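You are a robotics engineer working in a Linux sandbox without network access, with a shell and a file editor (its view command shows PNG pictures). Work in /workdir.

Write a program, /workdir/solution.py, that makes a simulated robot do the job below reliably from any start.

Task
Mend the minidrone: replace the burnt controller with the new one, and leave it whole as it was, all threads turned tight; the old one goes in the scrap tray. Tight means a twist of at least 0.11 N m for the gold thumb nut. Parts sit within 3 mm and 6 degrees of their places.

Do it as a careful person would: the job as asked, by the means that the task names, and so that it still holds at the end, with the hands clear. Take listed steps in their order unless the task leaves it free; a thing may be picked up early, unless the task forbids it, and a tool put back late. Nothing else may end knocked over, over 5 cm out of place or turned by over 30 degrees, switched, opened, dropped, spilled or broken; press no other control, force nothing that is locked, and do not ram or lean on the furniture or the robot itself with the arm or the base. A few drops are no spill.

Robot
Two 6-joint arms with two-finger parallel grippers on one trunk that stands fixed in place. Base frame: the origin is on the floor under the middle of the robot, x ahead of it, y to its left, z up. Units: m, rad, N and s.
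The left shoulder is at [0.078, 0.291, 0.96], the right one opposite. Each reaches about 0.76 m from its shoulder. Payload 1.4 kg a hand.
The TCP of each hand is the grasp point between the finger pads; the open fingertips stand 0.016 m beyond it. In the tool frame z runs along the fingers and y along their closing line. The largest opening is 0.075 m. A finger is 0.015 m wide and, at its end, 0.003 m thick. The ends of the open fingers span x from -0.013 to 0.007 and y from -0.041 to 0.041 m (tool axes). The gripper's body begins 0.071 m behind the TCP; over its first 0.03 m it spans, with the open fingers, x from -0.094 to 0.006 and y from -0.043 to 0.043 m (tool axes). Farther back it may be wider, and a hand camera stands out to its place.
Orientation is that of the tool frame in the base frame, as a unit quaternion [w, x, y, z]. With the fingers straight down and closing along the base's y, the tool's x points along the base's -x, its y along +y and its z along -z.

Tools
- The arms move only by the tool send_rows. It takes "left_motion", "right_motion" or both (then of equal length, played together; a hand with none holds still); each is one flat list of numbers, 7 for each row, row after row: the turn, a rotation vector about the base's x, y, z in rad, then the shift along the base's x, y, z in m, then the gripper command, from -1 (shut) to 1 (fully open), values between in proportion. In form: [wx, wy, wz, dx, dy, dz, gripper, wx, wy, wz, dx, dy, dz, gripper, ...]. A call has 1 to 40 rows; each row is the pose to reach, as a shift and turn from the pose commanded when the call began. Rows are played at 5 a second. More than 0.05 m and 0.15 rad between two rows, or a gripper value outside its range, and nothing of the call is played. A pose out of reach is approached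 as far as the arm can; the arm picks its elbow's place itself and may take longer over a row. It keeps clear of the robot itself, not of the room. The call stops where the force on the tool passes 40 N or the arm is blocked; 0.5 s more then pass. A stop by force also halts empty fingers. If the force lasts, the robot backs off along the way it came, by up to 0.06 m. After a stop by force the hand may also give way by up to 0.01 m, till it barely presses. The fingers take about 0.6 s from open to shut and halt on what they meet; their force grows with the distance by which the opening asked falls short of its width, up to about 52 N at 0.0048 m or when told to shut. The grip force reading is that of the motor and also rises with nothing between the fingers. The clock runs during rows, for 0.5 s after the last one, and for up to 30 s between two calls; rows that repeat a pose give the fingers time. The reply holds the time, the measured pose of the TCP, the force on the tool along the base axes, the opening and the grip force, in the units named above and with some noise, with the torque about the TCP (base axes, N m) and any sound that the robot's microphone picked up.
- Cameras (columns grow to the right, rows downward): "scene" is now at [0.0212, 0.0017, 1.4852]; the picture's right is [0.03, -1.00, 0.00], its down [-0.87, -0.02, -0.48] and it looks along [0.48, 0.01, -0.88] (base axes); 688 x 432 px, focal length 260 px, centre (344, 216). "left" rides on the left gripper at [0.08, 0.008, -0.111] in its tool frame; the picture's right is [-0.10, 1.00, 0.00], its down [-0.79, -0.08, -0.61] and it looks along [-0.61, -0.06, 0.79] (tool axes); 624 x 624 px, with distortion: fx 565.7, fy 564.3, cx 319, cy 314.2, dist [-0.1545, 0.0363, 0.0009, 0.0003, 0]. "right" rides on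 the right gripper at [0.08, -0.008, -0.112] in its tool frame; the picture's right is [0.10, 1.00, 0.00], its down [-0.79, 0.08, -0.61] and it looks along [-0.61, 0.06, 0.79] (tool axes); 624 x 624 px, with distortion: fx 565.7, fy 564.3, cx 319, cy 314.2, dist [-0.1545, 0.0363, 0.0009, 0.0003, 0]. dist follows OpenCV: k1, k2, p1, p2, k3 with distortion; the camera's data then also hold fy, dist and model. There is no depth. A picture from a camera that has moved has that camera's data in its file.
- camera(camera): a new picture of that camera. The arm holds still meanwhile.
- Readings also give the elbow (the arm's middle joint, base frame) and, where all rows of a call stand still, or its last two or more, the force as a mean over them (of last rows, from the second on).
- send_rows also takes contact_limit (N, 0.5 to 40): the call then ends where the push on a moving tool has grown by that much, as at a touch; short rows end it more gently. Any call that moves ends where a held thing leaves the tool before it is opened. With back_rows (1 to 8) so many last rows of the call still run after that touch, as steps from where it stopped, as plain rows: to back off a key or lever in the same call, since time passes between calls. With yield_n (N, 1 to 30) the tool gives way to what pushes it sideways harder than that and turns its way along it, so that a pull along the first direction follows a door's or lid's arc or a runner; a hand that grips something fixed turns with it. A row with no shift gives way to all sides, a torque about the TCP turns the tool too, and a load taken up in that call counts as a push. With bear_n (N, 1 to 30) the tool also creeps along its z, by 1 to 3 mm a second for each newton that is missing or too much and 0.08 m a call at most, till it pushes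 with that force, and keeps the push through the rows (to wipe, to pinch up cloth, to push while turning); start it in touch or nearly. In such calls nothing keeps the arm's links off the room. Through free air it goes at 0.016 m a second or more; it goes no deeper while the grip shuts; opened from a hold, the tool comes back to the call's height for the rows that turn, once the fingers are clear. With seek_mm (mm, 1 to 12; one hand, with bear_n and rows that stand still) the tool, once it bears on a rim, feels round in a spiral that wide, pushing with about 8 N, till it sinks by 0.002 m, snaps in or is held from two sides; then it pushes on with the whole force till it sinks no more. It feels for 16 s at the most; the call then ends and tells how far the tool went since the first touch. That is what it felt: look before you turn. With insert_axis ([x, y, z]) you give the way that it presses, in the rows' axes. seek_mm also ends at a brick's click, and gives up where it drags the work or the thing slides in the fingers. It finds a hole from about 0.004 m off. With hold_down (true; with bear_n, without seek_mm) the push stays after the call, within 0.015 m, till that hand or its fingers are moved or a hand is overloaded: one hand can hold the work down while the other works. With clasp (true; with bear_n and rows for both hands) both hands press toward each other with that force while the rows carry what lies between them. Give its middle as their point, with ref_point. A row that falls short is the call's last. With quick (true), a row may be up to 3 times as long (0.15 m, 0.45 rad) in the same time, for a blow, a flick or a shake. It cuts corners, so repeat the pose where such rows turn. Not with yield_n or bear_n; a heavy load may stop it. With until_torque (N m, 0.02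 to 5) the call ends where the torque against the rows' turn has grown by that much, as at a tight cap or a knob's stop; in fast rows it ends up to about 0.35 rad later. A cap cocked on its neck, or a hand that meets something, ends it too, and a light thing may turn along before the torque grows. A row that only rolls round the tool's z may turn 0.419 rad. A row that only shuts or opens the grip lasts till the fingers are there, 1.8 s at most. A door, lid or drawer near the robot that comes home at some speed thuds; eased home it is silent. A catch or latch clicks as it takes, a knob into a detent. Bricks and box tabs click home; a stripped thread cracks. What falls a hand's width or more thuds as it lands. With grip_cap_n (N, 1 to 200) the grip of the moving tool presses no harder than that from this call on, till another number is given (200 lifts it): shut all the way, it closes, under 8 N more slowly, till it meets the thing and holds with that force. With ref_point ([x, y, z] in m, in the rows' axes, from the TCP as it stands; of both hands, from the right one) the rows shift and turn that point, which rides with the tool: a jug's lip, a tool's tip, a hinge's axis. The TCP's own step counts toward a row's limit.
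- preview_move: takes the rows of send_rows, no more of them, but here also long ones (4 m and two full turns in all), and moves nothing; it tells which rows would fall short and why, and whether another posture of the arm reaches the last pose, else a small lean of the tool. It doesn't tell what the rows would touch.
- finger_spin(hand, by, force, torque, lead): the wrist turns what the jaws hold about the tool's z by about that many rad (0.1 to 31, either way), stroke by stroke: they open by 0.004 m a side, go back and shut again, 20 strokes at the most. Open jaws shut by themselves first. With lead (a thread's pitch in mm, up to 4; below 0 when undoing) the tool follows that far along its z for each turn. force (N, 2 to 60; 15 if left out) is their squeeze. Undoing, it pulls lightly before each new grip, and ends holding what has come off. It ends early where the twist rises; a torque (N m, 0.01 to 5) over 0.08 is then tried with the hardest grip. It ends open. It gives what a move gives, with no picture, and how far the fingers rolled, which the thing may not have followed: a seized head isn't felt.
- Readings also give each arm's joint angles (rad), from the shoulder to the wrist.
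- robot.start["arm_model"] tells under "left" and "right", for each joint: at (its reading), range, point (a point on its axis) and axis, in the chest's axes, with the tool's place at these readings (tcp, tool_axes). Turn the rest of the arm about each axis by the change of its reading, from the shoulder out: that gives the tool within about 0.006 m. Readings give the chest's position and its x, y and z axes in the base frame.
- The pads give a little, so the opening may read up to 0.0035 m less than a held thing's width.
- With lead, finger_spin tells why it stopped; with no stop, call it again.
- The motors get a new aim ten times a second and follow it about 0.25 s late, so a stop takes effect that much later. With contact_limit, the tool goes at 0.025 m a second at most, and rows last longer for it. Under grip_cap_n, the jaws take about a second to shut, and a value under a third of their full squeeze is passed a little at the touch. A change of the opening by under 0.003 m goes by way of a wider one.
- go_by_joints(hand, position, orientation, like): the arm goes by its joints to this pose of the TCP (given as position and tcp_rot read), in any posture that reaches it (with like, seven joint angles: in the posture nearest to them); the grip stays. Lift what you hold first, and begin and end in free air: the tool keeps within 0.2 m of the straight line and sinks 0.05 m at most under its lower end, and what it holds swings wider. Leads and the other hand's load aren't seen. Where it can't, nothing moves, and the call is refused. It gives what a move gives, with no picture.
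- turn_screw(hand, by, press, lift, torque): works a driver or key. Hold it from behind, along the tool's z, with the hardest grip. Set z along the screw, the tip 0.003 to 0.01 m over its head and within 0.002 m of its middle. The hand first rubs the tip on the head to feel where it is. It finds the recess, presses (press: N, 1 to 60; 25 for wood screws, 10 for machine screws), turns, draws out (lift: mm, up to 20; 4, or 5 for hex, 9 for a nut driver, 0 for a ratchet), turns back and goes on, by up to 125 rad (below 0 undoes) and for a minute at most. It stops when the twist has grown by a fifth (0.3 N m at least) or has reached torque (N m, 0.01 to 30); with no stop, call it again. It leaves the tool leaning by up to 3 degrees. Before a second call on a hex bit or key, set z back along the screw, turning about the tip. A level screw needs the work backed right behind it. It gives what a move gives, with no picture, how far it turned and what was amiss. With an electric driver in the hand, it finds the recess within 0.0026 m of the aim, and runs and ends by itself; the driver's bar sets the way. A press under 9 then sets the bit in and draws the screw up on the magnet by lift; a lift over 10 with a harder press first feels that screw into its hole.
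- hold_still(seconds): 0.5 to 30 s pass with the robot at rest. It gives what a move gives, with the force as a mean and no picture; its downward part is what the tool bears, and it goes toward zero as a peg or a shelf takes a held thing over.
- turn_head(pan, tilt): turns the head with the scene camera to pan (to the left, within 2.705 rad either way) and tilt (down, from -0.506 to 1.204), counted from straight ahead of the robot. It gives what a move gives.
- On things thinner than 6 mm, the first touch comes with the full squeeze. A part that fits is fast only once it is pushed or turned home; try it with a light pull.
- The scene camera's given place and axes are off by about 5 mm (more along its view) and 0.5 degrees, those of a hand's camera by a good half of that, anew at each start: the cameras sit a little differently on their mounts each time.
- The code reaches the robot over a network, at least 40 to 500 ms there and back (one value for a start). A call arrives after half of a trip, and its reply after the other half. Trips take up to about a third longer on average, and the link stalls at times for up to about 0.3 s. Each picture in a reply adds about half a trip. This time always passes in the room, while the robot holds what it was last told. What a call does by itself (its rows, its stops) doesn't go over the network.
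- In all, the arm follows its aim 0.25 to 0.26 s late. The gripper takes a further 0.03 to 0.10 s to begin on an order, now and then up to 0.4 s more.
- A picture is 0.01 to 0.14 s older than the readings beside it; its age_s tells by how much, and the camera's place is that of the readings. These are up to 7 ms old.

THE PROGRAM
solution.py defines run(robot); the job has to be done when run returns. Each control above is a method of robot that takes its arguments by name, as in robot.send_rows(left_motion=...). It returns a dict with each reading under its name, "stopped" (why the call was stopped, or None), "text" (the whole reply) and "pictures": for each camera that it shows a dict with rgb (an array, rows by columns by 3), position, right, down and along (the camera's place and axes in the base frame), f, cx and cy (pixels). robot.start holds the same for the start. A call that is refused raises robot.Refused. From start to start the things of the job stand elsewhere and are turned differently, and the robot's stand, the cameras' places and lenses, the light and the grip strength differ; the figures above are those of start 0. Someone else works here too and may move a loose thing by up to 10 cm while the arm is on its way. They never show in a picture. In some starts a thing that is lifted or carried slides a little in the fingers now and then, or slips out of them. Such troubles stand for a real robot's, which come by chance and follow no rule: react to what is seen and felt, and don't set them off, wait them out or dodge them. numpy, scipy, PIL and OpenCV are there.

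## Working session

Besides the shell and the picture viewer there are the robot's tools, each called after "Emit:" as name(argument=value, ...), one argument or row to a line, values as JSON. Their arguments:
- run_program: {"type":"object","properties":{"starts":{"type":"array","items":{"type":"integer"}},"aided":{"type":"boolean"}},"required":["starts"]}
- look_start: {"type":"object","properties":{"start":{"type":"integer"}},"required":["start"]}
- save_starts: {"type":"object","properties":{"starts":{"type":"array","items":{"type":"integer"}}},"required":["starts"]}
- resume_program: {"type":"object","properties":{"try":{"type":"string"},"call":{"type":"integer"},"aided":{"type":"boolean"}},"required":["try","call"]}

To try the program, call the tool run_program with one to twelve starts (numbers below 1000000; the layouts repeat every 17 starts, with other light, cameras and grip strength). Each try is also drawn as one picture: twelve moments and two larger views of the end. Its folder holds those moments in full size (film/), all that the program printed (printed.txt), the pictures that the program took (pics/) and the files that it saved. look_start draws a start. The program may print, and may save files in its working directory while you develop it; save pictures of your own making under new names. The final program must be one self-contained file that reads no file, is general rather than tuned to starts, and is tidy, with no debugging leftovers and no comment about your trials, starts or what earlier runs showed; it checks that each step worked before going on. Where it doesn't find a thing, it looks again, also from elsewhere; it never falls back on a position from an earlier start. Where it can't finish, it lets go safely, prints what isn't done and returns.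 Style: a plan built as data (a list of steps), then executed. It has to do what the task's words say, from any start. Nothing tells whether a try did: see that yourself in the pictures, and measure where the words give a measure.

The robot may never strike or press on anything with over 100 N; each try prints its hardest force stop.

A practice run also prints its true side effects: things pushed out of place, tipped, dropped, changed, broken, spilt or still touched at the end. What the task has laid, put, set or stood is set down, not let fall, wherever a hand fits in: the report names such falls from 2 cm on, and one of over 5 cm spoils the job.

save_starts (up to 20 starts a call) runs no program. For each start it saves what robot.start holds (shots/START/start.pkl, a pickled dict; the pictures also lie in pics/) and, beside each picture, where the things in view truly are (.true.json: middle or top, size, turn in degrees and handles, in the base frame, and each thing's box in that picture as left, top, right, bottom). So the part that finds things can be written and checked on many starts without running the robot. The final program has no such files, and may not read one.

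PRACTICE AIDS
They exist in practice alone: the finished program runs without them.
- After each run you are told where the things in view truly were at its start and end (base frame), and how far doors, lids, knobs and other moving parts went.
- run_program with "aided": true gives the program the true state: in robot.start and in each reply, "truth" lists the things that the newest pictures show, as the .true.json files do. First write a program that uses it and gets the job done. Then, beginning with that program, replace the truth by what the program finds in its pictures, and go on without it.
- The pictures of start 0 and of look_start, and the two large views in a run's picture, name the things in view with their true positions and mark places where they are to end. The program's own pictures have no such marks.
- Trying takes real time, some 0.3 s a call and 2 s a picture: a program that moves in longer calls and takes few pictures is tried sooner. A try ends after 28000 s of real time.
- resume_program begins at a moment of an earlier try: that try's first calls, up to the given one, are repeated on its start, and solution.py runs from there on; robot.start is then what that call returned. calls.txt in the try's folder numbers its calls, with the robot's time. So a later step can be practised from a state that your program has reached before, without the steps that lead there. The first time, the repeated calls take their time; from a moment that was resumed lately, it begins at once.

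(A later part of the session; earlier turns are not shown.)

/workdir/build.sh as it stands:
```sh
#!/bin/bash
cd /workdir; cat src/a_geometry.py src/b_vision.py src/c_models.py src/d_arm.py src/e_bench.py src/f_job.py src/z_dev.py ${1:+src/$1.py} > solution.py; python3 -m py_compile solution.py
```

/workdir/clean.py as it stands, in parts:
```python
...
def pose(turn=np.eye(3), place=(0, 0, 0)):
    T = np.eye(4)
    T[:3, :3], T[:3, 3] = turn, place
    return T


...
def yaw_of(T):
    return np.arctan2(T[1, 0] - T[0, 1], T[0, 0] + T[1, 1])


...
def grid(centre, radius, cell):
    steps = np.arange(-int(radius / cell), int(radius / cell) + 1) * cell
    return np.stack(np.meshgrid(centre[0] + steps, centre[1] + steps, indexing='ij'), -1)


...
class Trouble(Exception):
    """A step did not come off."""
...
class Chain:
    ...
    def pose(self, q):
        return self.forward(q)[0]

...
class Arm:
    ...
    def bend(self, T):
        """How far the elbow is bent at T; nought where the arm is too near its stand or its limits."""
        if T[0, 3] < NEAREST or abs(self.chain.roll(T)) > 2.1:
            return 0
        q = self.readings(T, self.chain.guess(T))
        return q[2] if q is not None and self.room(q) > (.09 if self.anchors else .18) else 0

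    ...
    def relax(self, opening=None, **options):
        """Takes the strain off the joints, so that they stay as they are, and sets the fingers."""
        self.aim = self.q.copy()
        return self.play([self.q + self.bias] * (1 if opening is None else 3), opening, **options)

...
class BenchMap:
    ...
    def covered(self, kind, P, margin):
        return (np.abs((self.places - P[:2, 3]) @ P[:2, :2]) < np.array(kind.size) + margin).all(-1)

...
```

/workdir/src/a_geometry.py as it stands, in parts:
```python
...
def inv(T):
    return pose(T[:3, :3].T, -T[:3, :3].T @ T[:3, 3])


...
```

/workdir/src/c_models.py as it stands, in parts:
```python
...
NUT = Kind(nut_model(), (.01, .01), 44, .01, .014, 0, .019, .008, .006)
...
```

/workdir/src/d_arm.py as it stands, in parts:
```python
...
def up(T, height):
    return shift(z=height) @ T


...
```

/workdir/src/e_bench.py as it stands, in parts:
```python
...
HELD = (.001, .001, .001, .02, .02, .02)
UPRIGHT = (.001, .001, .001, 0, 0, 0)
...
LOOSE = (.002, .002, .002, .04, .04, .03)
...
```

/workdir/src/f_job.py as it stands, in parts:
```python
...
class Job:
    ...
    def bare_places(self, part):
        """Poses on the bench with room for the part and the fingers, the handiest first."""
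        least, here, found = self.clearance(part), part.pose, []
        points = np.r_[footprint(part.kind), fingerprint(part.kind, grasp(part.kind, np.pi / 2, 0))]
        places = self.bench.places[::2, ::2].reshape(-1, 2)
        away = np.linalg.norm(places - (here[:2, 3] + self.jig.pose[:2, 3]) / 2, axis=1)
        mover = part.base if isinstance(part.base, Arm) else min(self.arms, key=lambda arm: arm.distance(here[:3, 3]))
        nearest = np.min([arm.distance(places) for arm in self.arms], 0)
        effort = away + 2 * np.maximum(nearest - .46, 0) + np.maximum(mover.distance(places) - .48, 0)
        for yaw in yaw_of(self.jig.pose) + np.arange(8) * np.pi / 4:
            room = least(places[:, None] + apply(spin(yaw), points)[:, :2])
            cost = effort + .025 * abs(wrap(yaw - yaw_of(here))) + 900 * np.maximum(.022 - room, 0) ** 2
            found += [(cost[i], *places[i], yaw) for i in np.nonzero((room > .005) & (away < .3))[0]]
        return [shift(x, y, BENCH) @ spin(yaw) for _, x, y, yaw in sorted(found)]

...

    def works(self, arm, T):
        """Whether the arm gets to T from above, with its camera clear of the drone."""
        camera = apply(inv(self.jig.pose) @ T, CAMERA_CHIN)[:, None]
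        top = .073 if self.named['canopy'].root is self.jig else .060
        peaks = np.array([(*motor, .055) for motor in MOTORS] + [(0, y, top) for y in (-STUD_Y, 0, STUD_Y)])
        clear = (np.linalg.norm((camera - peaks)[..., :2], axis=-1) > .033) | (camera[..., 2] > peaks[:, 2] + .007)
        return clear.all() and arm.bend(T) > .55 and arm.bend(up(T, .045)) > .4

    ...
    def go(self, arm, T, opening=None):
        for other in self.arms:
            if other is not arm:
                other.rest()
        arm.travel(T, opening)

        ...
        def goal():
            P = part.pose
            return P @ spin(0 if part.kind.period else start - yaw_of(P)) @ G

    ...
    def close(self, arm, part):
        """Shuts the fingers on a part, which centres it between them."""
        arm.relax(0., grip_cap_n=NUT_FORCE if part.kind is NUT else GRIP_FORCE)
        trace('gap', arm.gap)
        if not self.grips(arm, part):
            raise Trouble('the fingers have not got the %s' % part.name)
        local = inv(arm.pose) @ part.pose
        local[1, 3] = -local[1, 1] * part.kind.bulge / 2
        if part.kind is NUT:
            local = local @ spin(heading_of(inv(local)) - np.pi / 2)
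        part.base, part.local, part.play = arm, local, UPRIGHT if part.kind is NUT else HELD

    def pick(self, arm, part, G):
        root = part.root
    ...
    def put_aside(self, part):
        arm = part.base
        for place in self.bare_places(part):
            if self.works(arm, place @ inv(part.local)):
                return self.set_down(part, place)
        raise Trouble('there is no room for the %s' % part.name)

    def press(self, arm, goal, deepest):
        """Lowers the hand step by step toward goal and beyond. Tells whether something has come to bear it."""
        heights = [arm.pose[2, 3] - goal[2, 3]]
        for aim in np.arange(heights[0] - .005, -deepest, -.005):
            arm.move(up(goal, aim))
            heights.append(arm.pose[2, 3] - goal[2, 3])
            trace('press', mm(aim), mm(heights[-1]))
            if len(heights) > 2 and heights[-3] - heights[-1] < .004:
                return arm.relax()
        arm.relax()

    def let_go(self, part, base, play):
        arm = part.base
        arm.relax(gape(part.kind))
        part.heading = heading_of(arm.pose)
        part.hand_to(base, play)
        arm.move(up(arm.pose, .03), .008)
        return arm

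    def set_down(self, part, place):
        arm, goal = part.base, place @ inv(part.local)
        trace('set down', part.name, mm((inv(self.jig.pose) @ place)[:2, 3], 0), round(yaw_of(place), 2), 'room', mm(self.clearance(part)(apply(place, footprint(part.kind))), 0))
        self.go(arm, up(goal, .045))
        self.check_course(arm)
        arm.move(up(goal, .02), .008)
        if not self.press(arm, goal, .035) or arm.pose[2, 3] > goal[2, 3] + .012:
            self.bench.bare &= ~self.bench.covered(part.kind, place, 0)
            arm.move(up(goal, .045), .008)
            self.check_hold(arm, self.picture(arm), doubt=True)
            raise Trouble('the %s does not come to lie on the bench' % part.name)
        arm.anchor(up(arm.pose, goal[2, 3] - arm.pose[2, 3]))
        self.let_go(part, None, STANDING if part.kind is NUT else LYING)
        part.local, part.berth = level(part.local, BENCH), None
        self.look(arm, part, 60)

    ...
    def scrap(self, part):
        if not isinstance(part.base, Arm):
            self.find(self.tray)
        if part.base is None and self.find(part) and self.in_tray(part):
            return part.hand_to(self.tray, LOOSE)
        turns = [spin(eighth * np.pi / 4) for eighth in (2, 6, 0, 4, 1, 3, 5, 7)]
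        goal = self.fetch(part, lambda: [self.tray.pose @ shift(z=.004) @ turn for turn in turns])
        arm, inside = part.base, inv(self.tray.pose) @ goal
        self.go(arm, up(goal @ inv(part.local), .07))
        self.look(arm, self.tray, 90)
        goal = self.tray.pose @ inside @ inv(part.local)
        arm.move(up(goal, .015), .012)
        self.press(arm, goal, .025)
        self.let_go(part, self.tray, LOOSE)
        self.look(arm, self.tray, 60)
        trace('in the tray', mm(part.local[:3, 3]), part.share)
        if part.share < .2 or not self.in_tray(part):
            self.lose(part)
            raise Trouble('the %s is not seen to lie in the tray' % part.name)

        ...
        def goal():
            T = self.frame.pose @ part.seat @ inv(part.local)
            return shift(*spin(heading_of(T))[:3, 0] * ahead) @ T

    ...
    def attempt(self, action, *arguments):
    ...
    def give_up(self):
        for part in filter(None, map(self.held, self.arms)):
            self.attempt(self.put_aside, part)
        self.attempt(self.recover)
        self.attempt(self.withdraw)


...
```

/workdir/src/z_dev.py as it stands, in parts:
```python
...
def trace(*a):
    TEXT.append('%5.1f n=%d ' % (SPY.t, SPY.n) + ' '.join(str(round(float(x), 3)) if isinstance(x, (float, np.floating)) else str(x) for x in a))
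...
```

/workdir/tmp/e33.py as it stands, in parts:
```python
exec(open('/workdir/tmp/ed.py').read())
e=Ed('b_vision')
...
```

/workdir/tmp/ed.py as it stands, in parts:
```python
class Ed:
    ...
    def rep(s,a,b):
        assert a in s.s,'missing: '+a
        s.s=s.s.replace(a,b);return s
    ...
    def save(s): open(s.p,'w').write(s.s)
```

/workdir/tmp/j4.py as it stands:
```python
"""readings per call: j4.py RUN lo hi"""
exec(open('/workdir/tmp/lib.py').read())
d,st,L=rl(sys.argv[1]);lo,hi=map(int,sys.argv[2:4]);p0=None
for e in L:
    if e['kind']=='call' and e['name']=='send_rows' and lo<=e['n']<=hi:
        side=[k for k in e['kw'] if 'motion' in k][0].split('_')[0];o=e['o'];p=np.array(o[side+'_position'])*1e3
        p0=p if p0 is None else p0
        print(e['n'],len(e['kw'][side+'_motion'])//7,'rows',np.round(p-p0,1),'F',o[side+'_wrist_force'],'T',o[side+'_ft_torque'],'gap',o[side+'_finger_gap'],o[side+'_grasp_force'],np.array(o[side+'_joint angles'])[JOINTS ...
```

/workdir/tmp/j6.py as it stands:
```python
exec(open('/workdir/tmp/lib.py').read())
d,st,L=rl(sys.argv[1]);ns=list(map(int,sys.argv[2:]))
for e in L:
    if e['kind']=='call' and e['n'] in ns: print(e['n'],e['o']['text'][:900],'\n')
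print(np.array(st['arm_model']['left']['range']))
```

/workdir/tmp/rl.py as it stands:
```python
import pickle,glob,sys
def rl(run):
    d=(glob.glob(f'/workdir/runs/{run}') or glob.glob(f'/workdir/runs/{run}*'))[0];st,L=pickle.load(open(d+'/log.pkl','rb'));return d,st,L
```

```bash
cd /workdir && cat src/e_bench.py; cat src/z_dev.py
```

```text
# ------------------------------------------------------ what is on the bench

# How far a thing may be from where it is thought to be, along and about its own axes.
FIXED = (.005, .005, .005, .012, .012, .012)
LYING = (.005, .005, .005, .012, .012, .06)
STANDING = (.005, .005, .005, 0, 0, 0)
SEATED = (.0004, .0004, 0, 0, 0, .004)
THREADED = (0, 0, .001, 0, 0, 0)
HELD = (.001, .001, .001, .02, .02, .02)
UPRIGHT = (.001, .001, .001, 0, 0, 0)
GAUGED = (.001, .001, 0, 0, 0, 0)
LOOSE = (.002, .002, .002, .04, .04, .03)

Fit = namedtuple('Fit', 'seen locals counts')


class Thing:
    """Something of a kind, with a pose on its base: another thing, an arm's tool, or the room (None)."""

    def __init__(self, name, kind, base=None, seat=np.eye(4), play=LYING):
        self.name, self.kind = name, kind
        self.base, self.seat, self.local, self.play = base, seat, seat, play
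        self.met = self.shown = 0
        self.heading = self.berth = self.stroke = None
        self.failed_grasps, self.dropped = [], False

    @property
    def pose(self):
        return self.local if self.base is None else self.base.pose @ self.local

    @property
    def root(self):
        """The arm that holds it, or the thing on the bench that carries it."""
        return self if self.base is None else self.base.root if isinstance(self.base, Thing) else self.base

    @property
    def share(self):
        return self.met / max(self.shown, 1)

    def hand_to(self, base, play):
        """Keeps its place in the room and takes another base."""
        self.local = self.pose if base is None else inv(base.pose) @ self.pose
        self.base, self.play = base, play


def track(view, things, seen, arm=None, span=20):
    """Fits things to a picture. The first stands on the bench, about at `seen` in the camera's frame; the others
    are on it or in the hand."""
    models, screens = [thing.kind.model for thing in things], arm.screens() if arm else []
    priors = [thing.seat if thing.play is SEATED else thing.local for thing in things]

    def places(x):
        placed = {arm: inv(arm.mount)} if arm else {}
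        for thing, prior, step in zip(things, priors, x.reshape(-1, 6)):
            placed[thing] = (seen if thing is things[0] else placed[thing.base] @ prior) @ twist(step)
        return [placed[thing] for thing in things]

    def edges(poses):
        return visible_edges(view, models, poses, screens)

    if span:
        poses, wide = places(np.zeros(6 * len(things))), span > 30
        on_bench = [pair for thing, *pair in zip(things, poses, edges(poses)) if thing.root is things[0]]
        seen = slide(view, *zip(*on_bench), span, np.arange(-2, 3) * .04 if wide else (0,),
                     (.93, 1, 1.07) if wide else (1,)) @ seen
        if things[0].play is not FIXED:
            seen = inv(arm.eye) @ standing(arm.eye, seen)
    x, counts = refine([view] * len(things), places, edges, np.concatenate([thing.play for thing in things]),
                       (4, 3, 2, 2) if not arm else (10, 8, 6, 6, 4, 3, 2, 2) if span > 30 else (10, 6, 4, 3, 2, 2))
    return Fit(places(x)[0], [prior @ twist(step) for prior, step in zip(priors, x.reshape(-1, 6))], counts)


def match(view, arm, kind, guesses, span, play):
    """Fits a part alone from several poses in the room. Gives the poses found with their shares of edges, the best first."""
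    def edges(poses):
        return visible_edges(view, [kind.model], poses, screens)

    screens, fits = arm.screens(), []
    for C in (inv(arm.eye) @ P for P in guesses):
        C = slide(view, [C], edges([C]), span) @ C
        x, counts = refine([view], lambda x: [C @ twist(x)], edges, play, (10, 6, 4, 3, 2, 2))
        fits.append((arm.eye @ C @ twist(x), counts[0, 0] / max(counts[0, 1], 40)))
    return sorted(fits, key=lambda fit: -fit[1])


def share_of(things, fit, fewest=30):
    """How much of the outline of things[0] and what it carries lies on edges."""
    met, shown = fit.counts[[thing.root is things[0] for thing in things]].sum(0)
    return met / max(shown, fewest)


def recognise(view, things, eye, place, arm=None):
    """The best fit of things[0], with what it carries, near a place and at any yaw."""
    def met(fit):
        return fit.counts[[thing.root is things[0] for thing in things], 0].sum()

    fit = max((track(view, things, inv(eye) @ place @ spin(yaw), arm, 28 if arm else 0)
               for yaw in np.arange(-.01, things[0].kind.period, np.pi / 12)), key=met)
    return max(fit, track(view, things, inv(eye) @ standing(eye, fit.seen), arm, 0), key=met)


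def way_round(view, kind, seen):
    """The quarter turn that puts a square part's token where the picture shows it; None where that is not clear."""
    tint, *spots = kind.token

    def contrast(C):
        with_tint, without = (view.colours(view.pixels(apply(C, points))[None])[0] @ tint for points in spots)
        return (with_tint.mean() - without.mean()) * view.shows(apply(C, spots[1])).all()

    turns = [spin(quarter * np.pi / 2) for quarter in range(4)]
    scores = [max(contrast(seen @ turn @ shift(x)) for x in (-.0008, 0, .0008)) for turn in turns]
    second, best = np.sort(scores)[2:]
    trace('way round', np.round(scores))
    return turns[np.argmax(scores)] if best > max(18, 2 * second) else None


def right_way(view, thing, eye, seen):
    """Of the poses that look alike, the one that a thing's token tells, if it has one, or else the nearest to its last."""
    turned, period = wrap(yaw_of(thing.pose) - yaw_of(eye @ seen)), thing.kind.period
    turn = spin(np.round(turned / period) * period if period else turned)
    turn = way_round(view, thing.kind, seen) if thing.kind.token else turn
    return None if turn is None else seen @ turn


def standing(eye, seen):
    """The pose on the bench of something seen from a camera whose own pose is less sure."""
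    P = eye @ seen
    ray = P[:3, 3] - eye[:3, 3]
    return shift(*(P[:3, 3] + ray * (BENCH - P[2, 3]) / ray[2])) @ spin(yaw_of(P))


class BenchMap:
    """Where the bench top is bare, from the head's picture: a grid round the jig, laid along the jig's sides."""

    CELL, RADIUS = .004, .4

    def __init__(self, view, jig, movable):
        self.origin, cells = jig.pose, grid((0, 0), self.RADIUS, self.CELL)
        self.places = cells @ jig.pose[:2, :2].T + jig.pose[:2, 3]
        colours, plain = view.top_view(view.given, [], self.places, BENCH)
        colours = np.log(cv2.GaussianBlur(colours, (0, 0), .8) + 40)
        steps = cells[:, 0, 0]
        for axis in (0, 1):                                  # a straight edge that runs past the jig is the bench's rim
            slope = maximum_filter1d(np.linalg.norm(np.gradient(colours, axis=axis), axis=-1), 3, axis)
            along = np.percentile(np.compress(np.abs(steps) < .13, slope, 1 - axis), 25, 1 - axis)
            rims = steps[(along > max(.05, 3 * np.median(along))) & (np.abs(steps) > .115)]
            plain &= cells[..., axis] > rims[rims < 0].max(initial=-1) - 1.5 * self.CELL
            plain &= cells[..., axis] < rims[rims > 0].min(initial=1) + 1.5 * self.CELL
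        inner = cv2.erode(plain.astype(np.uint8), np.ones((9, 9))) > 0
        colours -= .7 * colours.mean(-1, keepdims=True)      # a shadow changes the brightness alone
        edges = inner & (np.linalg.norm(np.gradient(colours, axis=(0, 1)), axis=(0, 3)) > .045)
        for thing in [jig] + movable:
            edges &= ~self.covered(thing.kind, thing.pose, .028)
        lines = cv2.connectedComponents(edges.astype(np.uint8))[1]
        edges &= np.bincount(lines.ravel())[lines] > 30
        self.bare = plain & (cv2.morphologyEx(edges.astype(np.uint8), cv2.MORPH_CLOSE, np.ones((9, 9))) == 0)

    def covered(self, kind, P, margin):
        return (np.abs((self.places - P[:2, 3]) @ P[:2, :2]) < np.array(kind.size) + margin).all(-1)

    def clearance(self, free):
        """A function that gives, for sets of points, how far each set is from the nearest cell that is not free."""
        distance = cv2.distanceTransform(np.pad(free, 1).astype(np.uint8), cv2.DIST_L2, 5) * self.CELL

        def least(points):
            local = (np.asarray(points)[..., :2] - self.origin[:2, 3]) @ self.origin[:2, :2]
            cells = np.clip(np.round(local / self.CELL).astype(int) + len(distance) // 2, 0, len(distance) - 1)
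            return distance[cells[..., 0], cells[..., 1]].min(-1)
        return least


# ------------------------------------------------------------- dev harness
import pickle, traceback, time, base64, zlib
np.set_printoptions(precision=4, suppress=True, linewidth=200)
LOG = []; SPY = None; RESUME = None; TEXT = []
def note(kind, **kw):
    LOG.append(dict(kind=kind, **kw))
def mm(x, d=1): return np.round(np.asarray(x) * 1000, d)
def trace(*a):
    TEXT.append('%5.1f n=%d ' % (SPY.t, SPY.n) + ' '.join(str(round(float(x), 3)) if isinstance(x, (float, np.floating)) else str(x) for x in a))
class Stop(BaseException): pass
def trace_stop(job):
    note('step', n=SPY.n, state=snapshot(job)); raise Stop()
def trace_play(a): note('play', n=SPY.n, side=a.side, aim=a.aim.copy(), q=a.q.copy(), command=a.command.copy(), bias=a.bias.copy())
def trace_truth(job, *names):
    if SPY.truth: trace('   truth', [(t['name'][:6], mm(np.array(t['centre']) - SPY.origin, 0).tolist(), t['yaw'], t['tilt']) for t in SPY.truth if 'centre' in t and any(n in t['name'] for n in names)])
def trace_before(arm): SPY.before = arm.pose
def trace_look(job, arm, things, fit):
    before = SPY.before
    eye = things[0].pose @ inv(fit.seen)
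    trace('   look', things[0].name, ' '.join('%s:%d/%d' % (t.name[:3], t.met, t.shown) for t in things), 'jump', mm(difference(eye @ inv(arm.mount), before)[:3]))
    note('look', n=SPY.n, side=arm.side, eye=eye, mount=arm.mount, gap=arm.gap, tag=job.step, q=arm.q, offsets=arm.offsets, poses={t.name: t.pose for t in things}, counts={t.name: (t.met, t.shown) for t in things}, state=snapshot(job), seen=fit.seen)
class Spy:
    def __init__(s, robot):
        s.r = robot; s.start = robot.start; s.Refused = robot.Refused; s.n = 0; s.truth = robot.start.get('truth'); s.t = 0
    @property
    def origin(s):
        c = [t for t in s.start['truth'] if t['name'] == 'minidrone frame'] or [t for t in s.truth if t['name'] == 'minidrone frame']
        return np.r_[c[0]['centre'][:2], BENCH] if c else np.zeros(3)
    def __getattr__(s, name):
        f = getattr(s.r, name)
        def call(**kw):
            s.n += 1
            o = f(**kw)
            if o.get('truth'): s.truth = o['truth']
            s.t = o.get('time_s', s.t)
            small = {k: v for k, v in o.items() if k != 'pictures'}
            small['pictures'] = {c: {k: v for k, v in p.items() if k != 'rgb'} for c, p in (o.get('pictures') or {}).items()}
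            note('call', n=s.n, name=name, kw=kw, o=small)
            if o.get('stopped'): trace('STOPPED', o['stopped'])
            for line in o.get('text', '').split('\n'):
                if 'sound' in line or 'heard' in line: trace('SOUND', line)
            return o
        return call
PLAYS = 'GAUGED UPRIGHT STANDING FIXED SEATED THREADED LYING HELD LOOSE GRIPPED'.split()
def snapshot(job):
    nm = lambda b: None if b is None else b.side if isinstance(b, Arm) else b.name
    plain = lambda o, skip: {k: v for k, v in o.__dict__.items() if k not in skip}
    return pickle.loads(pickle.dumps(dict(index=job.index,
        arms={a.side: dict(plain(a, ('robot', 'chain', 'finger_views')), finger_views=[None] * len(a.finger_views)) for a in job.arms},
        things=[dict(plain(t, ('kind',)), stroke=t.stroke and (t.stroke[0].side, *t.stroke[1:]), base=nm(t.base), play=([p for p in PLAYS if globals().get(p) is t.play] or [t.play])[0]) for t in job.things])))
def restore(job, S, bench):
    by = dict(job.named); by.update({a.side: a for a in job.arms}); by[None] = None
    for h, d in S['arms'].items():
        by[h].__dict__.update(d); by[h].finger_views = [None] * 4 if d['finger_views'] else []
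    for d in S['things']:
        t = by[d['name']]; t.__dict__.update(d); t.base = by[d['base']]; t.stroke = d['stroke'] and (by[d['stroke'][0]], *d['stroke'][1:]); t.play = globals()[d['play']] if isinstance(d['play'], str) else d['play']
    job.bench = BenchMap.__new__(BenchMap); job.bench.__dict__.update(bench)
def run(robot):
    global SPY
    SPY = spy = Spy(robot); job = None
    try:
        first = 0
        if RESUME:
            st, S, bench, spy.n = pickle.loads(zlib.decompress(base64.b64decode(RESUME)))
            for p in st['pictures'].values(): p['rgb'] = np.zeros((8, 8, 3))
            spy.start = st
        job = Job(spy)
        if RESUME:
            restore(job, S, bench); first = job.index = S['index']
        (globals().get('experiment') or dev_plan)(job, first)
    except Stop:
        pass
    except Exception:
        trace("FAIL", " < ".join("%s:%d" % (f.name, f.lineno) for f in traceback.extract_tb(__import__("sys").exc_info()[2])[:1:-1]), traceback.format_exc().strip().split("\n")[-1])
    finally:
        st = {k: v for k, v in spy.start.items() if k != 'pictures'}
        st['pictures'] = {c: {k: v for k, v in p.items() if k != 'rgb'} for c, p in (spy.start.get('pictures') or {}).items()}
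        st['bench'] = job and job.bench and job.bench.__dict__
        pickle.dump((st, LOG), open('log.pkl', 'wb')); open('trace.txt', 'w').write('\n'.join(TEXT) + '\n')
def trace_step(job, *step):
    job.step = step; job.index = PLAN.index(step)
    trace('=====', *step); note('step', n=SPY.n, state=snapshot(job))
TROUBLES = [0]; MOST_TROUBLES = 6
def trace_trouble(job, trouble):
    trace('TROUBLE', trouble, " < ".join("%s:%d" % (f.name, f.lineno) for f in traceback.extract_tb(trouble.__traceback__)[:0:-1])); trace_truth(job, *[n.split()[-1] for n in job.step[1:]])
    note('step', n=SPY.n, state=snapshot(job)); TROUBLES[0] += 1
    if TROUBLES[0] > MOST_TROUBLES: raise Stop()
def dev_plan(job, first):
    undone = job.carry_out(PLAN[first:])
    if undone: job.give_up()
    trace('UNDONE' if undone else 'MENDED', undone[:1]); print(TEXT[-1])
```

```bash
cd /workdir && python3 tmp/j4.py 036_start48 186 200; python3 tmp/j6.py 036_start48 189 196 | cut -c1-400; cat tmp/j5.py; cat tmp/st.py; ls runs/036_start48
```

```text
186 3 rows [0. 0. 0.] F [-2.5, 1.1, -0.4] T [-0.01, -0.02, 0.0] gap 0.0391 18.9 [ 0.529  0.939  1.002  1.098  1.4   -1.07 ] 
187 10 rows [-1.   0.2 16.7] F [-0.2, 1.0, -3.0] T [-0.09, -0.03, 0.04] gap 0.0391 21.2 [ 0.529  0.939  0.935  1.173  1.401 -1.07 ] 
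189 24 rows [ 86.7 150.7   7.3] F [-3.9, -0.3, 0.6] T [-0.04, 0.08, -0.04] gap 0.0391 22.0 [0.173 1.173 0.532 1.234 1.625 0.145] 
191 6 rows [ 90.1 150.4  -8.3] F [7.2, -1.1, -0.3] T [-0.04, 0.1, -0.05] gap 0.0391 21.1 [0.171 1.162 0.613 1.152 1.625 0.145] 
192 3 rows [ 93.  150.   -5.1] F [-6.4, 1.0, -2.4] T [-0.09, -0.08, -0.03] gap 0.0391 21.0 [0.171 1.168 0.588 1.159 1.625 0.145] 
193 3 rows [ 91.3 150.4  -8.5] F [4.0, -1.7, 0.5] T [-0.01, 0.08, -0.06] gap 0.0391 21.9 [0.171 1.164 0.611 1.147 1.625 0.145] 
194 1 rows [ 90.7 149.   -8.5] F [4.4, -0.4, -0.2] T [0.01, 0.05, -0.03] gap 0.0391 21.2 [0.175 1.164 0.611 1.147 1.623 0.143] 
195 5 rows [ 92.4 148.   11.1] F [-7.8, 1.2, 0.0] T [0.01, -0.08, 0.06] gap 0.0391 21.9 [0.175 1.213 0.436 1.272 1.62  0.141] 
197 1 rows [ 95.7 147.   17.4] F [-2.2, -0.5, -0.3] T [-0.04, -0.04, 0.02] gap 0.0391 21.0 [0.176 1.227 0.384 1.297 1.621 0.141] 
198 9 rows [ 93.6 144.6  44.3] F [-3.1, 2.5, -1.5] T [-0.06, -0.08, -0.02] gap 0.0391 21.7 [0.182 1.178 0.374 1.33  1.625 0.143] 
199 1 rows [ 87.9 144.2  42.4] F [4.1, -1.0, 0.9] T [0.0, 0.06, 0.01] gap 0.0391 21.8 [0.185 1.173 0.389 1.342 1.625 0.143] 
200 4 rows [ 87.1 141.8  60.4] F [8.9, -2.4, 1.0] T [0.06, 0.06, -0.03] gap 0.0391 21.0 [0.188 1.087 0.487 1.295 1.623 0.143] 
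189 time_s: 397.7
left_position: [0.5726, 0.2134, 0.8452]
left_tcp_rot: [0.104, 0.011, 0.994, 0.01]
left_wrist_force: [-3.9, -0.3, 0.6]
left_mean force: [-1.11, -0.08, 1.62]
left_ft_torque: [-0.04, 0.08, -0.04]
left_finger_gap: 0.0391
left_grasp_force: 22.0
left_joint angles: [0.173, 1.173, 0.0, 0.532, 1.234, 1.625, 0.145]
left_elbow: [0.3183, 0.255, 1.0623]
right_position: [0.2823, -0.4054, 0.9905]
right_tcp_rot: [0.014, 0.013, 1.0, -0.002]
right_wrist_force: [0.8, 0.4, -0.2]
right_mean force: [0.47, -0.05, -0.24]
right_ft_torque: [0.01, 0.03, -0.04]
right_finger_gap: 0.075
right_grasp_force: 0.1
right_joint angles: [-0.384, 0.031, 0.0, 1.749, 1.335, 1.566, -0.358]
right_elbow: [0.0857, -0.313, 1.2244]
left joints allow a turn about the tool's z of: [2.269, -1.92]
chest position: [-0.0001, -0.0001, 0.9601]
chest axes: [[1.0, 0.0, 0.0], [0.0, 1.0, 0.0], [0.0, 0.0, 1.0]]
head pan, tilt: [-0.0 

196 taken 

[[-2.583  3.019]
 [-1.536  2.059]
 [ 0.     0.   ]
 [ 0.035  3.054]
 [-1.536  1.536]
 [ 0.035  3.107]
 [-2.059  2.059]]
"""command vs reading per call (needs 'play' notes): j5.py RUN lo hi"""
exec(open('/workdir/tmp/lib.py').read())
d,st,L=rl(sys.argv[1]);lo,hi=map(int,sys.argv[2:4]);last=None
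for e in L:
    if e['kind']=='play' and lo<=e['n']<=hi:
        r=lambda x:np.round(x*1e3).astype(int);last=last or e
        print(e['n'],e['side'][0],'daim',r(e['aim']-last['aim']),'dq',r(e['q']-last['q']),'aim-q',r(e['aim']-e['q']),'cmd-q',r(e['command']-e['q']),'bias',r(e['bias']));last=e
"""load a logged state: job=state(RUN,n)"""
import sys,pickle,glob,subprocess,time
subprocess.run(['/workdir/build.sh'])
exec(open('/workdir/solution.py').read());exec(open('/workdir/tmp/rl.py').read())
class Fake:
    class Refused(Exception): pass
    def __init__(s,st): s.start=st
def state(run,n):
    global SPY
    d,st,L=rl(run);e=[e for e in L if e.get('n')==n and 'state' in e][-1];bench=st.pop('bench')
    for p in st['pictures'].values(): p['rgb']=np.zeros((8,8,3))
    SPY=Spy(Fake(st));job=Job(SPY);restore(job,e['state'],bench);return job
def chart(job,marks,fn='/workdir/tmp/a.png'):
    b=job.bench;im=np.dstack([b.bare*110]*3).astype(np.uint8)
    for t in job.things:
        if t.berth is not None: im[b.covered(t.kind,t.berth,0)]=(60,60,160)
        if t.base is None: im[b.covered(t.kind,t.pose,0)]=(200,60,60)
    for col,Ps in marks:
        for P in Ps:
            i,j=np.round((P[:2,3]-b.origin[:2,3])@b.origin[:2,:2]/b.CELL).astype(int)+len(im)//2;im[i,j]=np.maximum(im[i,j],col)
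    if b.origin[0,0]>0: im=im[::-1,::-1]
    im=cv2.resize(im,None,fx=4,fy=4,interpolation=cv2.INTER_NEAREST)
    if fn: cv2.imwrite(fn,im[...,::-1])
    return im
calls.txt
film
film.png
log.pkl
pics
printed.txt
solution.py
trace.txt
```

```bash
cd /workdir && cp -r src old/src_036 && cat tmp/ed.py && python3 - <<'E'
exec(open('tmp/ed.py').read())
e=Ed('f_job')
e.rep('''        for yaw in yaw_of(self.jig.pose) + np.arange(8) * np.pi / 4:
            room''','''        effort += .3 * sum(np.linalg.norm(places - P[:2, 3], axis=1) < .04 for P in self.bench.doubted)
        for yaw in yaw_of(self.jig.pose) + np.arange(8) * np.pi / 4:
            room''')
e.rep('''    def works(self, arm, T):''','''    def works(self, arm, T, slack=0):''')
e.rep('''arm.bend(T) > .55 and arm.bend(up(T, .045)) > .4''','''arm.bend(T) > .55 - slack and arm.bend(up(T, .045)) > .4 - slack''')
e.rep('''        arm = part.base
        for place in self.bare_places(part):
            if self.works(arm, place @ inv(part.local)):
                return self.set_down(part, place)
        raise Trouble('there is no room for the %s' % part.name)

    def press(self, arm, goal, deepest):
        """Lowers the hand step by step toward goal and beyond. Tells whether something has come to bear it."""
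''','''        for slack, place in product((0, .2), self.bare_places(part)):
            if self.works(part.base, place @ inv(part.local), slack):
                return self.set_down(part, place)
        raise Trouble('there is no room for the %s' % part.name)

    def put_back(self, part):
        self.go(part.base, up(part.taken_at, .04))
        self.press(part.base, part.taken_at, .02, .012)
        self.let_go(part, None, LOOSE)

    def press(self, arm, goal, deepest, highest=np.inf):
        """Lowers the hand step by step toward goal and beyond. Tells whether something has come to bear it. Above
        `highest` it takes a firmer push to be sure, since joints that stick feel much the same."""
''')
e.rep('''            if len(heights) > 2 and heights[-3] - heights[-1] < .004:
                return arm.relax()''','''            halted = len(heights) > 2 and heights[-3] - heights[-1] < .004
            if halted and (heights[-1] < highest or heights[-1] - aim > .022):
                return arm.relax()''')
e.rep('''        if not self.press(arm, goal, .035) or arm.pose[2, 3] > goal[2, 3] + .012:
            self.bench.bare &= ~self.bench.covered(part.kind, place, 0)
''','''        if not self.press(arm, goal, .035, .008) or arm.pose[2, 3] > goal[2, 3] + .012:
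            self.bench.doubted.append(place)
''')
e.rep('''        self.press(arm, goal, .025)
''','''        self.press(arm, goal, .025, .008)
''')
e.rep('''        part.base, part.local, part.play = arm, local, UPRIGHT if part.kind is NUT else HELD
''','''        part.base, part.local, part.play = arm, local, UPRIGHT if part.kind is NUT else HELD
        part.taken_at = arm.pose
''')
e.rep('''            self.attempt(self.put_aside, part)
''','''            if not self.attempt(self.put_aside, part) and isinstance(part.base, Arm):
                self.attempt(self.put_back, part)
''')
e.save()
e=Ed('e_bench')
e.rep("self.heading = self.berth = self.stroke = None","self.heading = self.berth = self.stroke = self.taken_at = None")
e.rep('''        self.origin, cells = jig.pose, grid((0, 0), self.RADIUS, self.CELL)
''','''        self.origin, self.doubted, cells = jig.pose, [], grid((0, 0), self.RADIUS, self.CELL)
''')
e.save()
e=Ed('z_dev')
e.rep("job.bench.__dict__.update(bench)","job.bench.doubted = []; job.bench.__dict__.update(bench)")
e.save()
E
grep -h "press" runs/036_*/trace.txt | wc -l
python3 - <<'E'
import glob,re
# final press heights for set-downs, and cases where the halting was seen high
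for f in sorted(glob.glob('/workdir/runs/03[2-6]_*/trace.txt')):
    L=open(f).read().split('\n');out=[]
    for i,l in enumerate(L):
        if ' set down ' in l:
            ps=[]
            for m in L[i+1:i+25]:
                if ' press ' in m: ps.append(m.split()[-2:])
                elif ps: break
            if ps: out.append('%s(%s)'%(ps[-1][1],ps[-1][0]))
    print(f.split('/')[-2],' '.join(out))
E
```

```text
class Ed:
    def __init__(s,n): s.p='/workdir/src/%s.py'%n;s.s=open(s.p).read()
    def rep(s,a,b):
        assert a in s.s,'missing: '+a
        s.s=s.s.replace(a,b);return s
    def between(s,a,b,new):
        i=s.s.index(a);j=s.s.index(b,i) if b else len(s.s);s.s=s.s[:i]+new+s.s[j:];return s
    def save(s): open(s.p,'w').write(s.s)
598
032_start18 -6.0(-17.8) -2.8(-9.9) 0.0(-6.5) -3.1(-14.3)
032_start21 0.2(-6.9) -0.4(-5.9) 1.1(-7.2) -0.9(-9.3) -0.2(-6.9)
032_start34 -0.7(-5.8) -1.7(-7.4) -0.7(-9.3) -3.1(-4.1) -0.3(-9.5)
032_start38 -0.2(-6.0) -0.7(-10.6) -0.1(-9.6) -1.9(-11.6) -0.0(-10.3) -0.9(-9.1)
033_start38 
034_start34 -0.1(-9.5)
035_start34 
036_start40 -0.5(-6.8) -0.8(-10.3) -2.4(-11.3) -3.4(-11.0) -1.8(-9.8)
036_start41 -1.5(-8.9) -1.4(-10.6) -1.0(-9.5) -0.4(-10.0) -1.8(-6.8) -2.2(-10.7)
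036_start42 0.1(-5.9) -1.3(-7.0) 0.2(-9.1) -1.6(-5.5) -0.1(-9.9)
036_start43 1.3(-7.5) 0.6(-9.4) -0.5(-7.1) -3.1(-12.1)
036_start44 -2.2(-12.8) -0.1(-6.1) -1.0(-6.1) -2.1(-10.1) -1.4(-10.8)
036_start45 -0.1(-8.4) -1.6(-12.2) 0.8(-10.1) -0.3(-10.0)
036_start46 -2.1(-12.2) -3.4(-13.7) 1.6(-7.8) -0.2(-7.3) -2.5(-11.2)
036_start47 4.2(-4.6) 1.7(-11.2) 0.4(-7.0) 11.3(8.5) 0.3(-6.1)
036_start48 0.2(-5.9) 0.5(-9.0) 0.1(-2.9) 27.8(18.0)
036_start49 -1.7(-11.0) -1.1(-11.1) -1.2(-9.1) -3.5(-14.8)
036_start50 -0.5(-9.8) 1.0(-6.0) 4.1(-4.3) -1.1(-0.7)
036_start55 -0.2(-6.8) -0.5(-6.4) -0.8(-10.1) -0.4(-5.7) 2.0(-6.4)
```

```bash
cd /workdir && grep -h -E "TROUBLE|STOPPED|SOUND|REALIGN|weak" runs/036_start4[0-7]/trace.txt runs/036_start49/trace.txt runs/036_start5*/trace.txt | cut -c1-170; for r in runs/036_*; do echo $r $(grep -E "twist" $r/trace.txt | awk '{printf "%s ",$4}'); done | cut -c1-260
```

```text
317.6 n=111 STOPPED stopped in row 9 (left hand): the held thing left the tool; the commanded pose is now the measured one
318.9 n=112 TROUBLE the arm stopped: stopped in row 9 (left hand): the held thing left the tool; the commanded pose is now the measured one play:616 < comes_off:1391 < un
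582.4 n=260 weak look 60 [[ 10.871 154.   ]]
582.4 n=260 weak look 90 [[  8.1718 154.    ]]
582.4 n=260 weak look 0 [[  5.2181 154.    ]]
582.4 n=260 TROUBLE the new controller is not where it was look:973 < straddle:1246 < pick:1274 < fetch:1297 < fit:1561 < take_step:1620
321.5 n=122 STOPPED stopped in row 13 (left hand): the held thing left the tool; the commanded pose is now the measured one
322.6 n=123 TROUBLE the arm stopped: stopped in row 13 (left hand): the held thing left the tool; the commanded pose is now the measured one play:616 < comes_off:1391 < u
168.9 n=61 STOPPED stopped in row 9 (left hand): the held thing left the tool; the commanded pose is now the measured one
170.0 n=62 TROUBLE the arm stopped: stopped in row 9 (left hand): the held thing left the tool; the commanded pose is now the measured one play:616 < comes_off:1391 < uns
347.7 n=139 STOPPED stopped in row 16 (right hand): the held thing left the tool; the commanded pose is now the measured one
348.9 n=140 TROUBLE the arm stopped: stopped in row 16 (right hand): the held thing left the tool; the commanded pose is now the measured one play:616 < travel:654 < go:1
596.2 n=284 weak look 60 [[  3.3744 186.    ]]
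596.2 n=284 weak look 90 [[  6.3992 166.    ]]
596.2 n=284 weak look 0 [[  0.771 186.   ]]
596.2 n=284 TROUBLE the flight board is not where it was look:973 < straddle:1246 < pick:1274 < fetch:1297 < fit:1561 < take_step:1620
738.8 n=364 REALIGN [ -3. -55. 111. -48.  -8.   1.]
706.9 n=323 weak look 60 [[ 7.5862 70.    ]]
706.9 n=323 weak look 90 [[ 4.8335 67.    ]]
706.9 n=323 weak look 0 [[ 6.5092 70.    ]]
706.9 n=323 TROUBLE the first nut is not where it was look:973 < straddle:1246 < pick:1274 < fetch:1297 < catch_thread:1419 < screw_on:1581 < take_step:1620
368.9 n=158 STOPPED stopped in row 6 (right hand): the held thing left the tool; the commanded pose is now the measured one
370.1 n=159 TROUBLE the arm stopped: stopped in row 6 (right hand): the held thing left the tool; the commanded pose is now the measured one play:616 < move:642 < set_dow
482.4 n=220 REALIGN [  -2.   73. -152.   91.   -3.   -0.]
runs/036_start40 0.11 0.15 0.14 0.09 0.05 0.11 0.11 0.12 0.09 0.11 0.09 0.1 0.12 0.04 0.0 0.05 0.06 0.07 0.06 0.04 0.04 0.02 0.01 0.07 0.11 0.07 0.23 0.26 0.03 0.02 0.02 0.03 0.0 0.01 0.04 0.01 0.01 0.05 0.09 0.08 0.05 0.04 0.02 0.02 0.01 0.02 0.01 0.05 0.07 0
runs/036_start41 0.04 0.03 0.02 0.04 0.05 0.04 0.05 0.03 0.04 0.02 0.0 0.02 0.01 0.07 0.03 0.04 0.0 0.01 0.01 0.04 0.03 0.12 0.19 0.19 0.23 0.3 0.03 0.07 0.04 0.06 0.07 0.03 0.04 0.06 0.05 0.01 0.0 0.01 0.04 0.05 0.03 0.05 0.04 0.03 0.04 0.03 0.01 0.14 0.16 0.
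runs/036_start42 0.0 0.01 0.02 0.01 0.01 0.03 0.02 0.02 0.01 0.03 0.02 0.01 0.03 0.02 0.01 0.02 0.0 0.02 0.01 0.03 0.09 0.1 0.2 0.21 0.28 0.03 0.0 0.02 0.02 0.02 0.0 0.02 0.05 0.12 0.2 0.12 0.02 0.25
runs/036_start43 0.03 0.05 0.02 0.03 0.03 0.01 0.02 0.01 0.03 0.02 0.01 0.05 0.04 0.03 0.01 0.03 0.0 0.01 0.02 0.0 0.02 0.04 0.04 0.1 0.2 0.22 0.31 0.08 0.12 0.11 0.1 0.12 0.07 0.12 0.03 0.13 0.05 0.1 0.03 0.12 0.06 0.03 0.04 0.06 0.02 0.05 0.03 0.07 0.12 0.16
runs/036_start44 0.04 0.05 0.03 0.01 0.04 0.01 0.02 0.04 0.01 0.05 0.03 0.02 0.01 0.09 0.12 0.09 0.09 0.12 0.1 0.07 0.08 0.07 0.06 0.04 0.08 0.09 0.08 0.04 0.04 0.03 0.0 0.04 0.03 0.01 0.01 0.02 0.08 0.18 0.18 0.14 0.09 0.27 0.06 0.05 0.03 0.05 0.03 0.02 0.01 
runs/036_start45 0.03 0.07 0.05 0.07 0.11 0.09 0.1 0.1 0.1 0.15 0.16 0.18 0.22 0.18 0.15 0.02 0.0 0.0 0.02 0.06 0.05 0.02 0.03 0.04 0.03 0.08 0.01 0.04 0.24 0.01 0.03 0.02 0.03 0.01 0.01 0.02 0.04 0.04 0.02 0.0 0.03 0.1 0.05 0.14 0.14 0.17 0.21 0.28
runs/036_start46 0.03 0.03 0.0 0.01 0.01 0.0 0.0 0.02 0.01 0.03 0.01 0.04 0.07 0.12 0.11 0.3 0.04 0.01 0.03 0.07 0.06 0.06 0.05 0.06 0.0 0.04 0.04 0.01 0.0 0.04 0.05 0.05 0.07 0.06 0.02 0.0 0.02 0.05 0.03 0.05 0.12 0.15 0.24 0.12 0.03 0.3
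runs/036_start47 0.03 0.07 0.05 0.05 0.03 0.01 0.04 0.01 0.03 0.04 0.06 0.04 0.04 0.04 0.06 0.07 0.05 0.08 0.06 0.09 0.12 0.11 0.23 0.24 0.3 0.05 0.05 0.02 0.04 0.01 0.0 0.0 0.0 0.02 0.0 0.0 0.01 0.03 0.1 0.04 0.03 0.03 0.07 0.05 0.07 0.11 0.14 0.19 0.22 0.2 0
runs/036_start48
runs/036_start49 0.03 0.03 0.04 0.02 0.04 0.02 0.02 0.03 0.03 0.08 0.15 0.15 0.18 0.22 0.34 0.03 0.07 0.03 0.03 0.03 0.01 0.0 0.0 0.04 0.02 0.0 0.02 0.01 0.02 0.01 0.01 0.01 0.03 0.02 0.05 0.02 0.01 0.08 0.14 0.12 0.23 0.25
runs/036_start50 0.02 0.01 0.01 0.01 0.01 0.05 0.02 0.04 0.0 0.09 0.04 0.07 0.13 0.01 0.13 0.13 0.19 0.21 0.19 0.14 0.12 0.05 0.26 0.05 0.04 0.0 0.05 0.03 0.02 0.0 0.02 0.04 0.01 0.06 0.17 0.1 0.09 0.25
runs/036_start55 0.03 0.02 0.02 0.0 0.01 0.02 0.0 0.01 0.01 0.04 0.05 0.03 0.01 0.04 0.06 0.12 0.21 0.24 0.02 0.02 0.02 0.0 0.04 0.05 0.02 0.02 0.03 0.02 0.04 0.05 0.0 0.02 0.02 0.02 0.0 0.02 0.0 0.02 0.11 0.16 0.2 0.23 0.27
```

```bash
cd /workdir && awk '/screw_on first/{p=1} /screw_on second/{p=0} p' runs/036_start45/trace.txt | cut -c1-170 | tail -62; cat src/x10.py; cat tmp/tt.py
```

```text
833.2 n=422 press 5.1 9.0
834.5 n=423 press 0.1 3.6
835.8 n=424 press -4.9 3.2
836.7 n=426    look jig jig:46/46 fra:91/159 new:21/24 fli:48/62 can:96/123 fir:37/45 jump [ 0.5  0.2 -0.1]
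836.7 n=426 offered [-1.1  0.4  3.9]
840.2 n=429    look jig jig:106/122 fra:173/218 new:21/22 fli:36/43 can:76/89 fir:34/45 jump [-0.5 -1.4  0.4]
842.0 n=431    look jig jig:103/118 fra:176/217 new:22/22 fli:38/44 can:79/87 fir:34/45 jump [-0.5 -0.  -0.8]
842.0 n=431 pulled 5.6 lift 3.5 gain 0.4
843.9 n=432 put back [-0.3  0.6  0.5]
847.8 n=435    look jig jig:49/64 fra:80/109 new:12/12 fli:33/33 can:67/97 fir:61/70 jump [2.  0.2 0.2]
855.9 n=437    look jig jig:51/64 fra:79/109 new:13/13 fli:38/38 can:71/97 fir:63/70 jump [ 0.1 -0.6 -0.1]
855.9 n=437 wind 4.27 [ 0.5 -1.9 -0.3]
863.6 n=439    look jig jig:52/66 fra:76/109 new:13/13 fli:33/33 can:74/98 fir:61/70 jump [0.  0.4 0.3]
863.6 n=439 wind 3.81 [ 0.2 -0.9  0.4]
871.5 n=441    look jig jig:52/64 fra:79/114 new:13/14 fli:30/30 can:65/97 fir:62/70 jump [ 0.2  0.3 -0.2]
871.5 n=441 wind 3.46 [-0.3  1.6 -0.4]
879.4 n=443    look jig jig:49/64 fra:80/112 new:13/14 fli:29/30 can:65/95 fir:62/70 jump [-0.1  0.   0.1]
879.4 n=443 wind 2.95 [-0.   0.7 -0.6]
887.4 n=445    look jig jig:52/64 fra:80/111 new:13/15 fli:32/32 can:63/96 fir:61/70 jump [-0.3  0.1 -0.1]
887.4 n=445 wind 2.47 [-0.8 -1.7  0.6]
895.1 n=447    look jig jig:50/63 fra:80/110 new:13/14 fli:30/31 can:64/94 fir:63/70 jump [ 0.1 -0.3  0.1]
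895.1 n=447 wind 1.98 [-0.6  0.1  0.6]
903.0 n=449    look jig jig:53/64 fra:77/109 new:12/14 fli:29/30 can:65/94 fir:60/70 jump [-0.2 -0.   0. ]
903.0 n=449 wind 1.45 [-0.9  0.3  0.3]
910.9 n=451    look jig jig:50/64 fra:81/110 new:13/14 fli:29/30 can:67/93 fir:63/70 jump [ 0.2 -0.  -0.2]
910.9 n=451 wind 1.01 [0.3 0.5 0.6]
918.9 n=453    look jig jig:50/64 fra:75/109 new:14/14 fli:29/29 can:67/89 fir:62/70 jump [0.1 0.3 0.1]
918.9 n=453 wind 0.69 [0.7 1.  0.7]
924.3 n=456 twist 0.03
925.7 n=457 twist 0.07
927.2 n=458 twist 0.05
928.7 n=459 twist 0.07
930.4 n=460 twist 0.11
931.9 n=461 twist 0.09
933.4 n=462 twist 0.1
934.9 n=463 twist 0.1
936.4 n=464 twist 0.1
937.9 n=465 twist 0.15
939.2 n=466 twist 0.16
940.5 n=467 twist 0.18
942.0 n=468 twist 0.22
943.3 n=469 twist 0.18
944.6 n=470 twist 0.15
949.1 n=473    look jig jig:53/66 fra:75/105 new:12/14 fli:32/32 can:68/89 fir:60/70 jump [-0.   0.1 -0.1]
954.7 n=476 twist 0.02
956.2 n=477 twist 0.0
957.7 n=478 twist 0.0
959.2 n=479 twist 0.02
960.8 n=480 twist 0.06
962.3 n=481 twist 0.05
963.8 n=482 twist 0.02
965.3 n=483 twist 0.03
966.9 n=484 twist 0.04
968.4 n=485 twist 0.03
969.9 n=486 twist 0.08
971.4 n=487 twist 0.01
973.4 n=488 twist 0.04
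978.2 n=491    look jig jig:52/66 fra:74/107 new:11/15 fli:32/32 can:65/90 fir:61/70 jump [-0.4 -0.   0.1]
983.6 n=494 twist 0.24
984.9 n=496    look jig jig:48/54 fra:74/109 new:21/27 fli:48/58 can:77/100 fir:59/70 jump [-3.  -0.5 -0.8]
984.9 n=496 tight -0.24 0.843
984.9 n=496    truth [('gold t', [0.0, 42.0, 64.0], 110.0, 0), ('gold t', [35.0, -112.0, 9.0], -28.0, 0)]


def experiment(job, first):
    nut = job.named['first nut']; arm, tilt, end, start = nut.stroke; job.step = ('x',)
    def rel(): return mm((inv(job.frame.pose @ nut.seat) @ nut.pose)[:3, 3])
    def tr(): return [(mm(np.array(t['centre']) - SPY.origin, 0).tolist(), t['yaw'], t['tilt']) for t in SPY.truth if 'nut' in t['name'] and t['centre'][2] > .82]
    def pulled():
        job.frame.play = LOOSE; job.look(arm, job.jig); job.frame.play = SEATED
        return job.rise(nut) > .008
    def yaw(): return start + wrap(heading_of(inv(job.frame.pose) @ arm.pose) - start + 1.5) - 1.5
    def turn(z, a, b):
        P = shift(*nut.pose[:2, 3], BENCH + .054 + z) @ spin(yaw_of(job.frame.pose))
        arm.play(arm.ahead(arm.line(P @ spin(a - start) @ inv(nut.local), .004)) + arm.ahead([arm.angles(P @ spin(y - start) @ inv(nut.local), arm.aim) for y in np.linspace(a, b, int(abs(a - b) / .25) + 2)]), quick=True)
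    for a, dx, dy in [(0, 0, 0), (-1, 0, 0), (-2, 0, 0), (-2.8, 0, 0), (0, 1.5, 0), (0, -1.5, 0), (0, 0, 2), (0, 0, -2), (0, 2.5, 0), (0, -2.5, 0)]:
        a += start
        goal = lambda: job.frame.pose @ nut.seat @ shift(dx / 1e3, dy / 1e3) @ spin(a - start) @ inv(nut.local)
        arm.move(up(goal(), .013), .02)
        job.look(arm, job.jig)
        job.servo(arm, job.jig, lambda: up(goal(), .009), .0007, tries=4)
        r0 = rel(); job.press(arm, goal(), .008); job.look(arm, job.jig)
        trace('TEST', round(a - start, 1), dx, dy, 'above', r0, 'pressed', rel(), tr())
        turn(0, a, a - .7); job.look(arm, job.jig); trace('TEST   turned', rel(), tr())
        turn(.013, a - .7, a - .7); free = pulled(); trace('TEST   pulled', free, rel(), tr())
        if not free:
            turn(.013, a - .7, start + .1); free = pulled(); trace('TEST   undone', free, rel(), tr())
            if not free: return
"""believed vs true centre per look: tt.py RUN lo hi name truthname"""
exec(open('/workdir/tmp/lib.py').read())
O=looks(sys.argv[1]);lo,hi=map(int,sys.argv[2:4]);name=sys.argv[4];tn=sys.argv[5]
H={'canopy':.010,'flight board':.0045,'new controller':.0045,'burnt controller':.0045,'first nut':.0095,'second nut':.0095,'scrap tray':.014}
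for n,o in sorted(O.items()):
    if lo<=n<=hi and 'poses' in o and name in o['poses'] and o['truth']:
        fr=[t for t in o['truth'] if t['name']=='minidrone frame'];T=[t for t in o['truth'] if tn in t['name']]
        if not fr or not T or 'frame' not in o['poses']: continue
        b=apply(o['poses'][name],[0,0,H[name]])-o['poses']['frame'][:3,3];t=min(T,key=lambda t:np.linalg.norm((np.array(t['centre'])-np.r_[fr[0]['centre'][:2],BENCH])-b))
        th=[x for x in o['state']['things'] if x['name']==name][0]
        print(n,'believed',np.round(b*1e3,1),'lean',round(np.degrees(lean_of(o['poses'][name])),1),'true',np.round((np.array(t['centre'])-np.r_[fr[0]['centre'][:2],BENCH])*1e3,1),t['yaw'],t['tilt'],'frame z',fr[0]['centre'][2],'local',np.round(th['local'][:3,3]*1e3,1),'%d/%d'%o['counts'][name])
```

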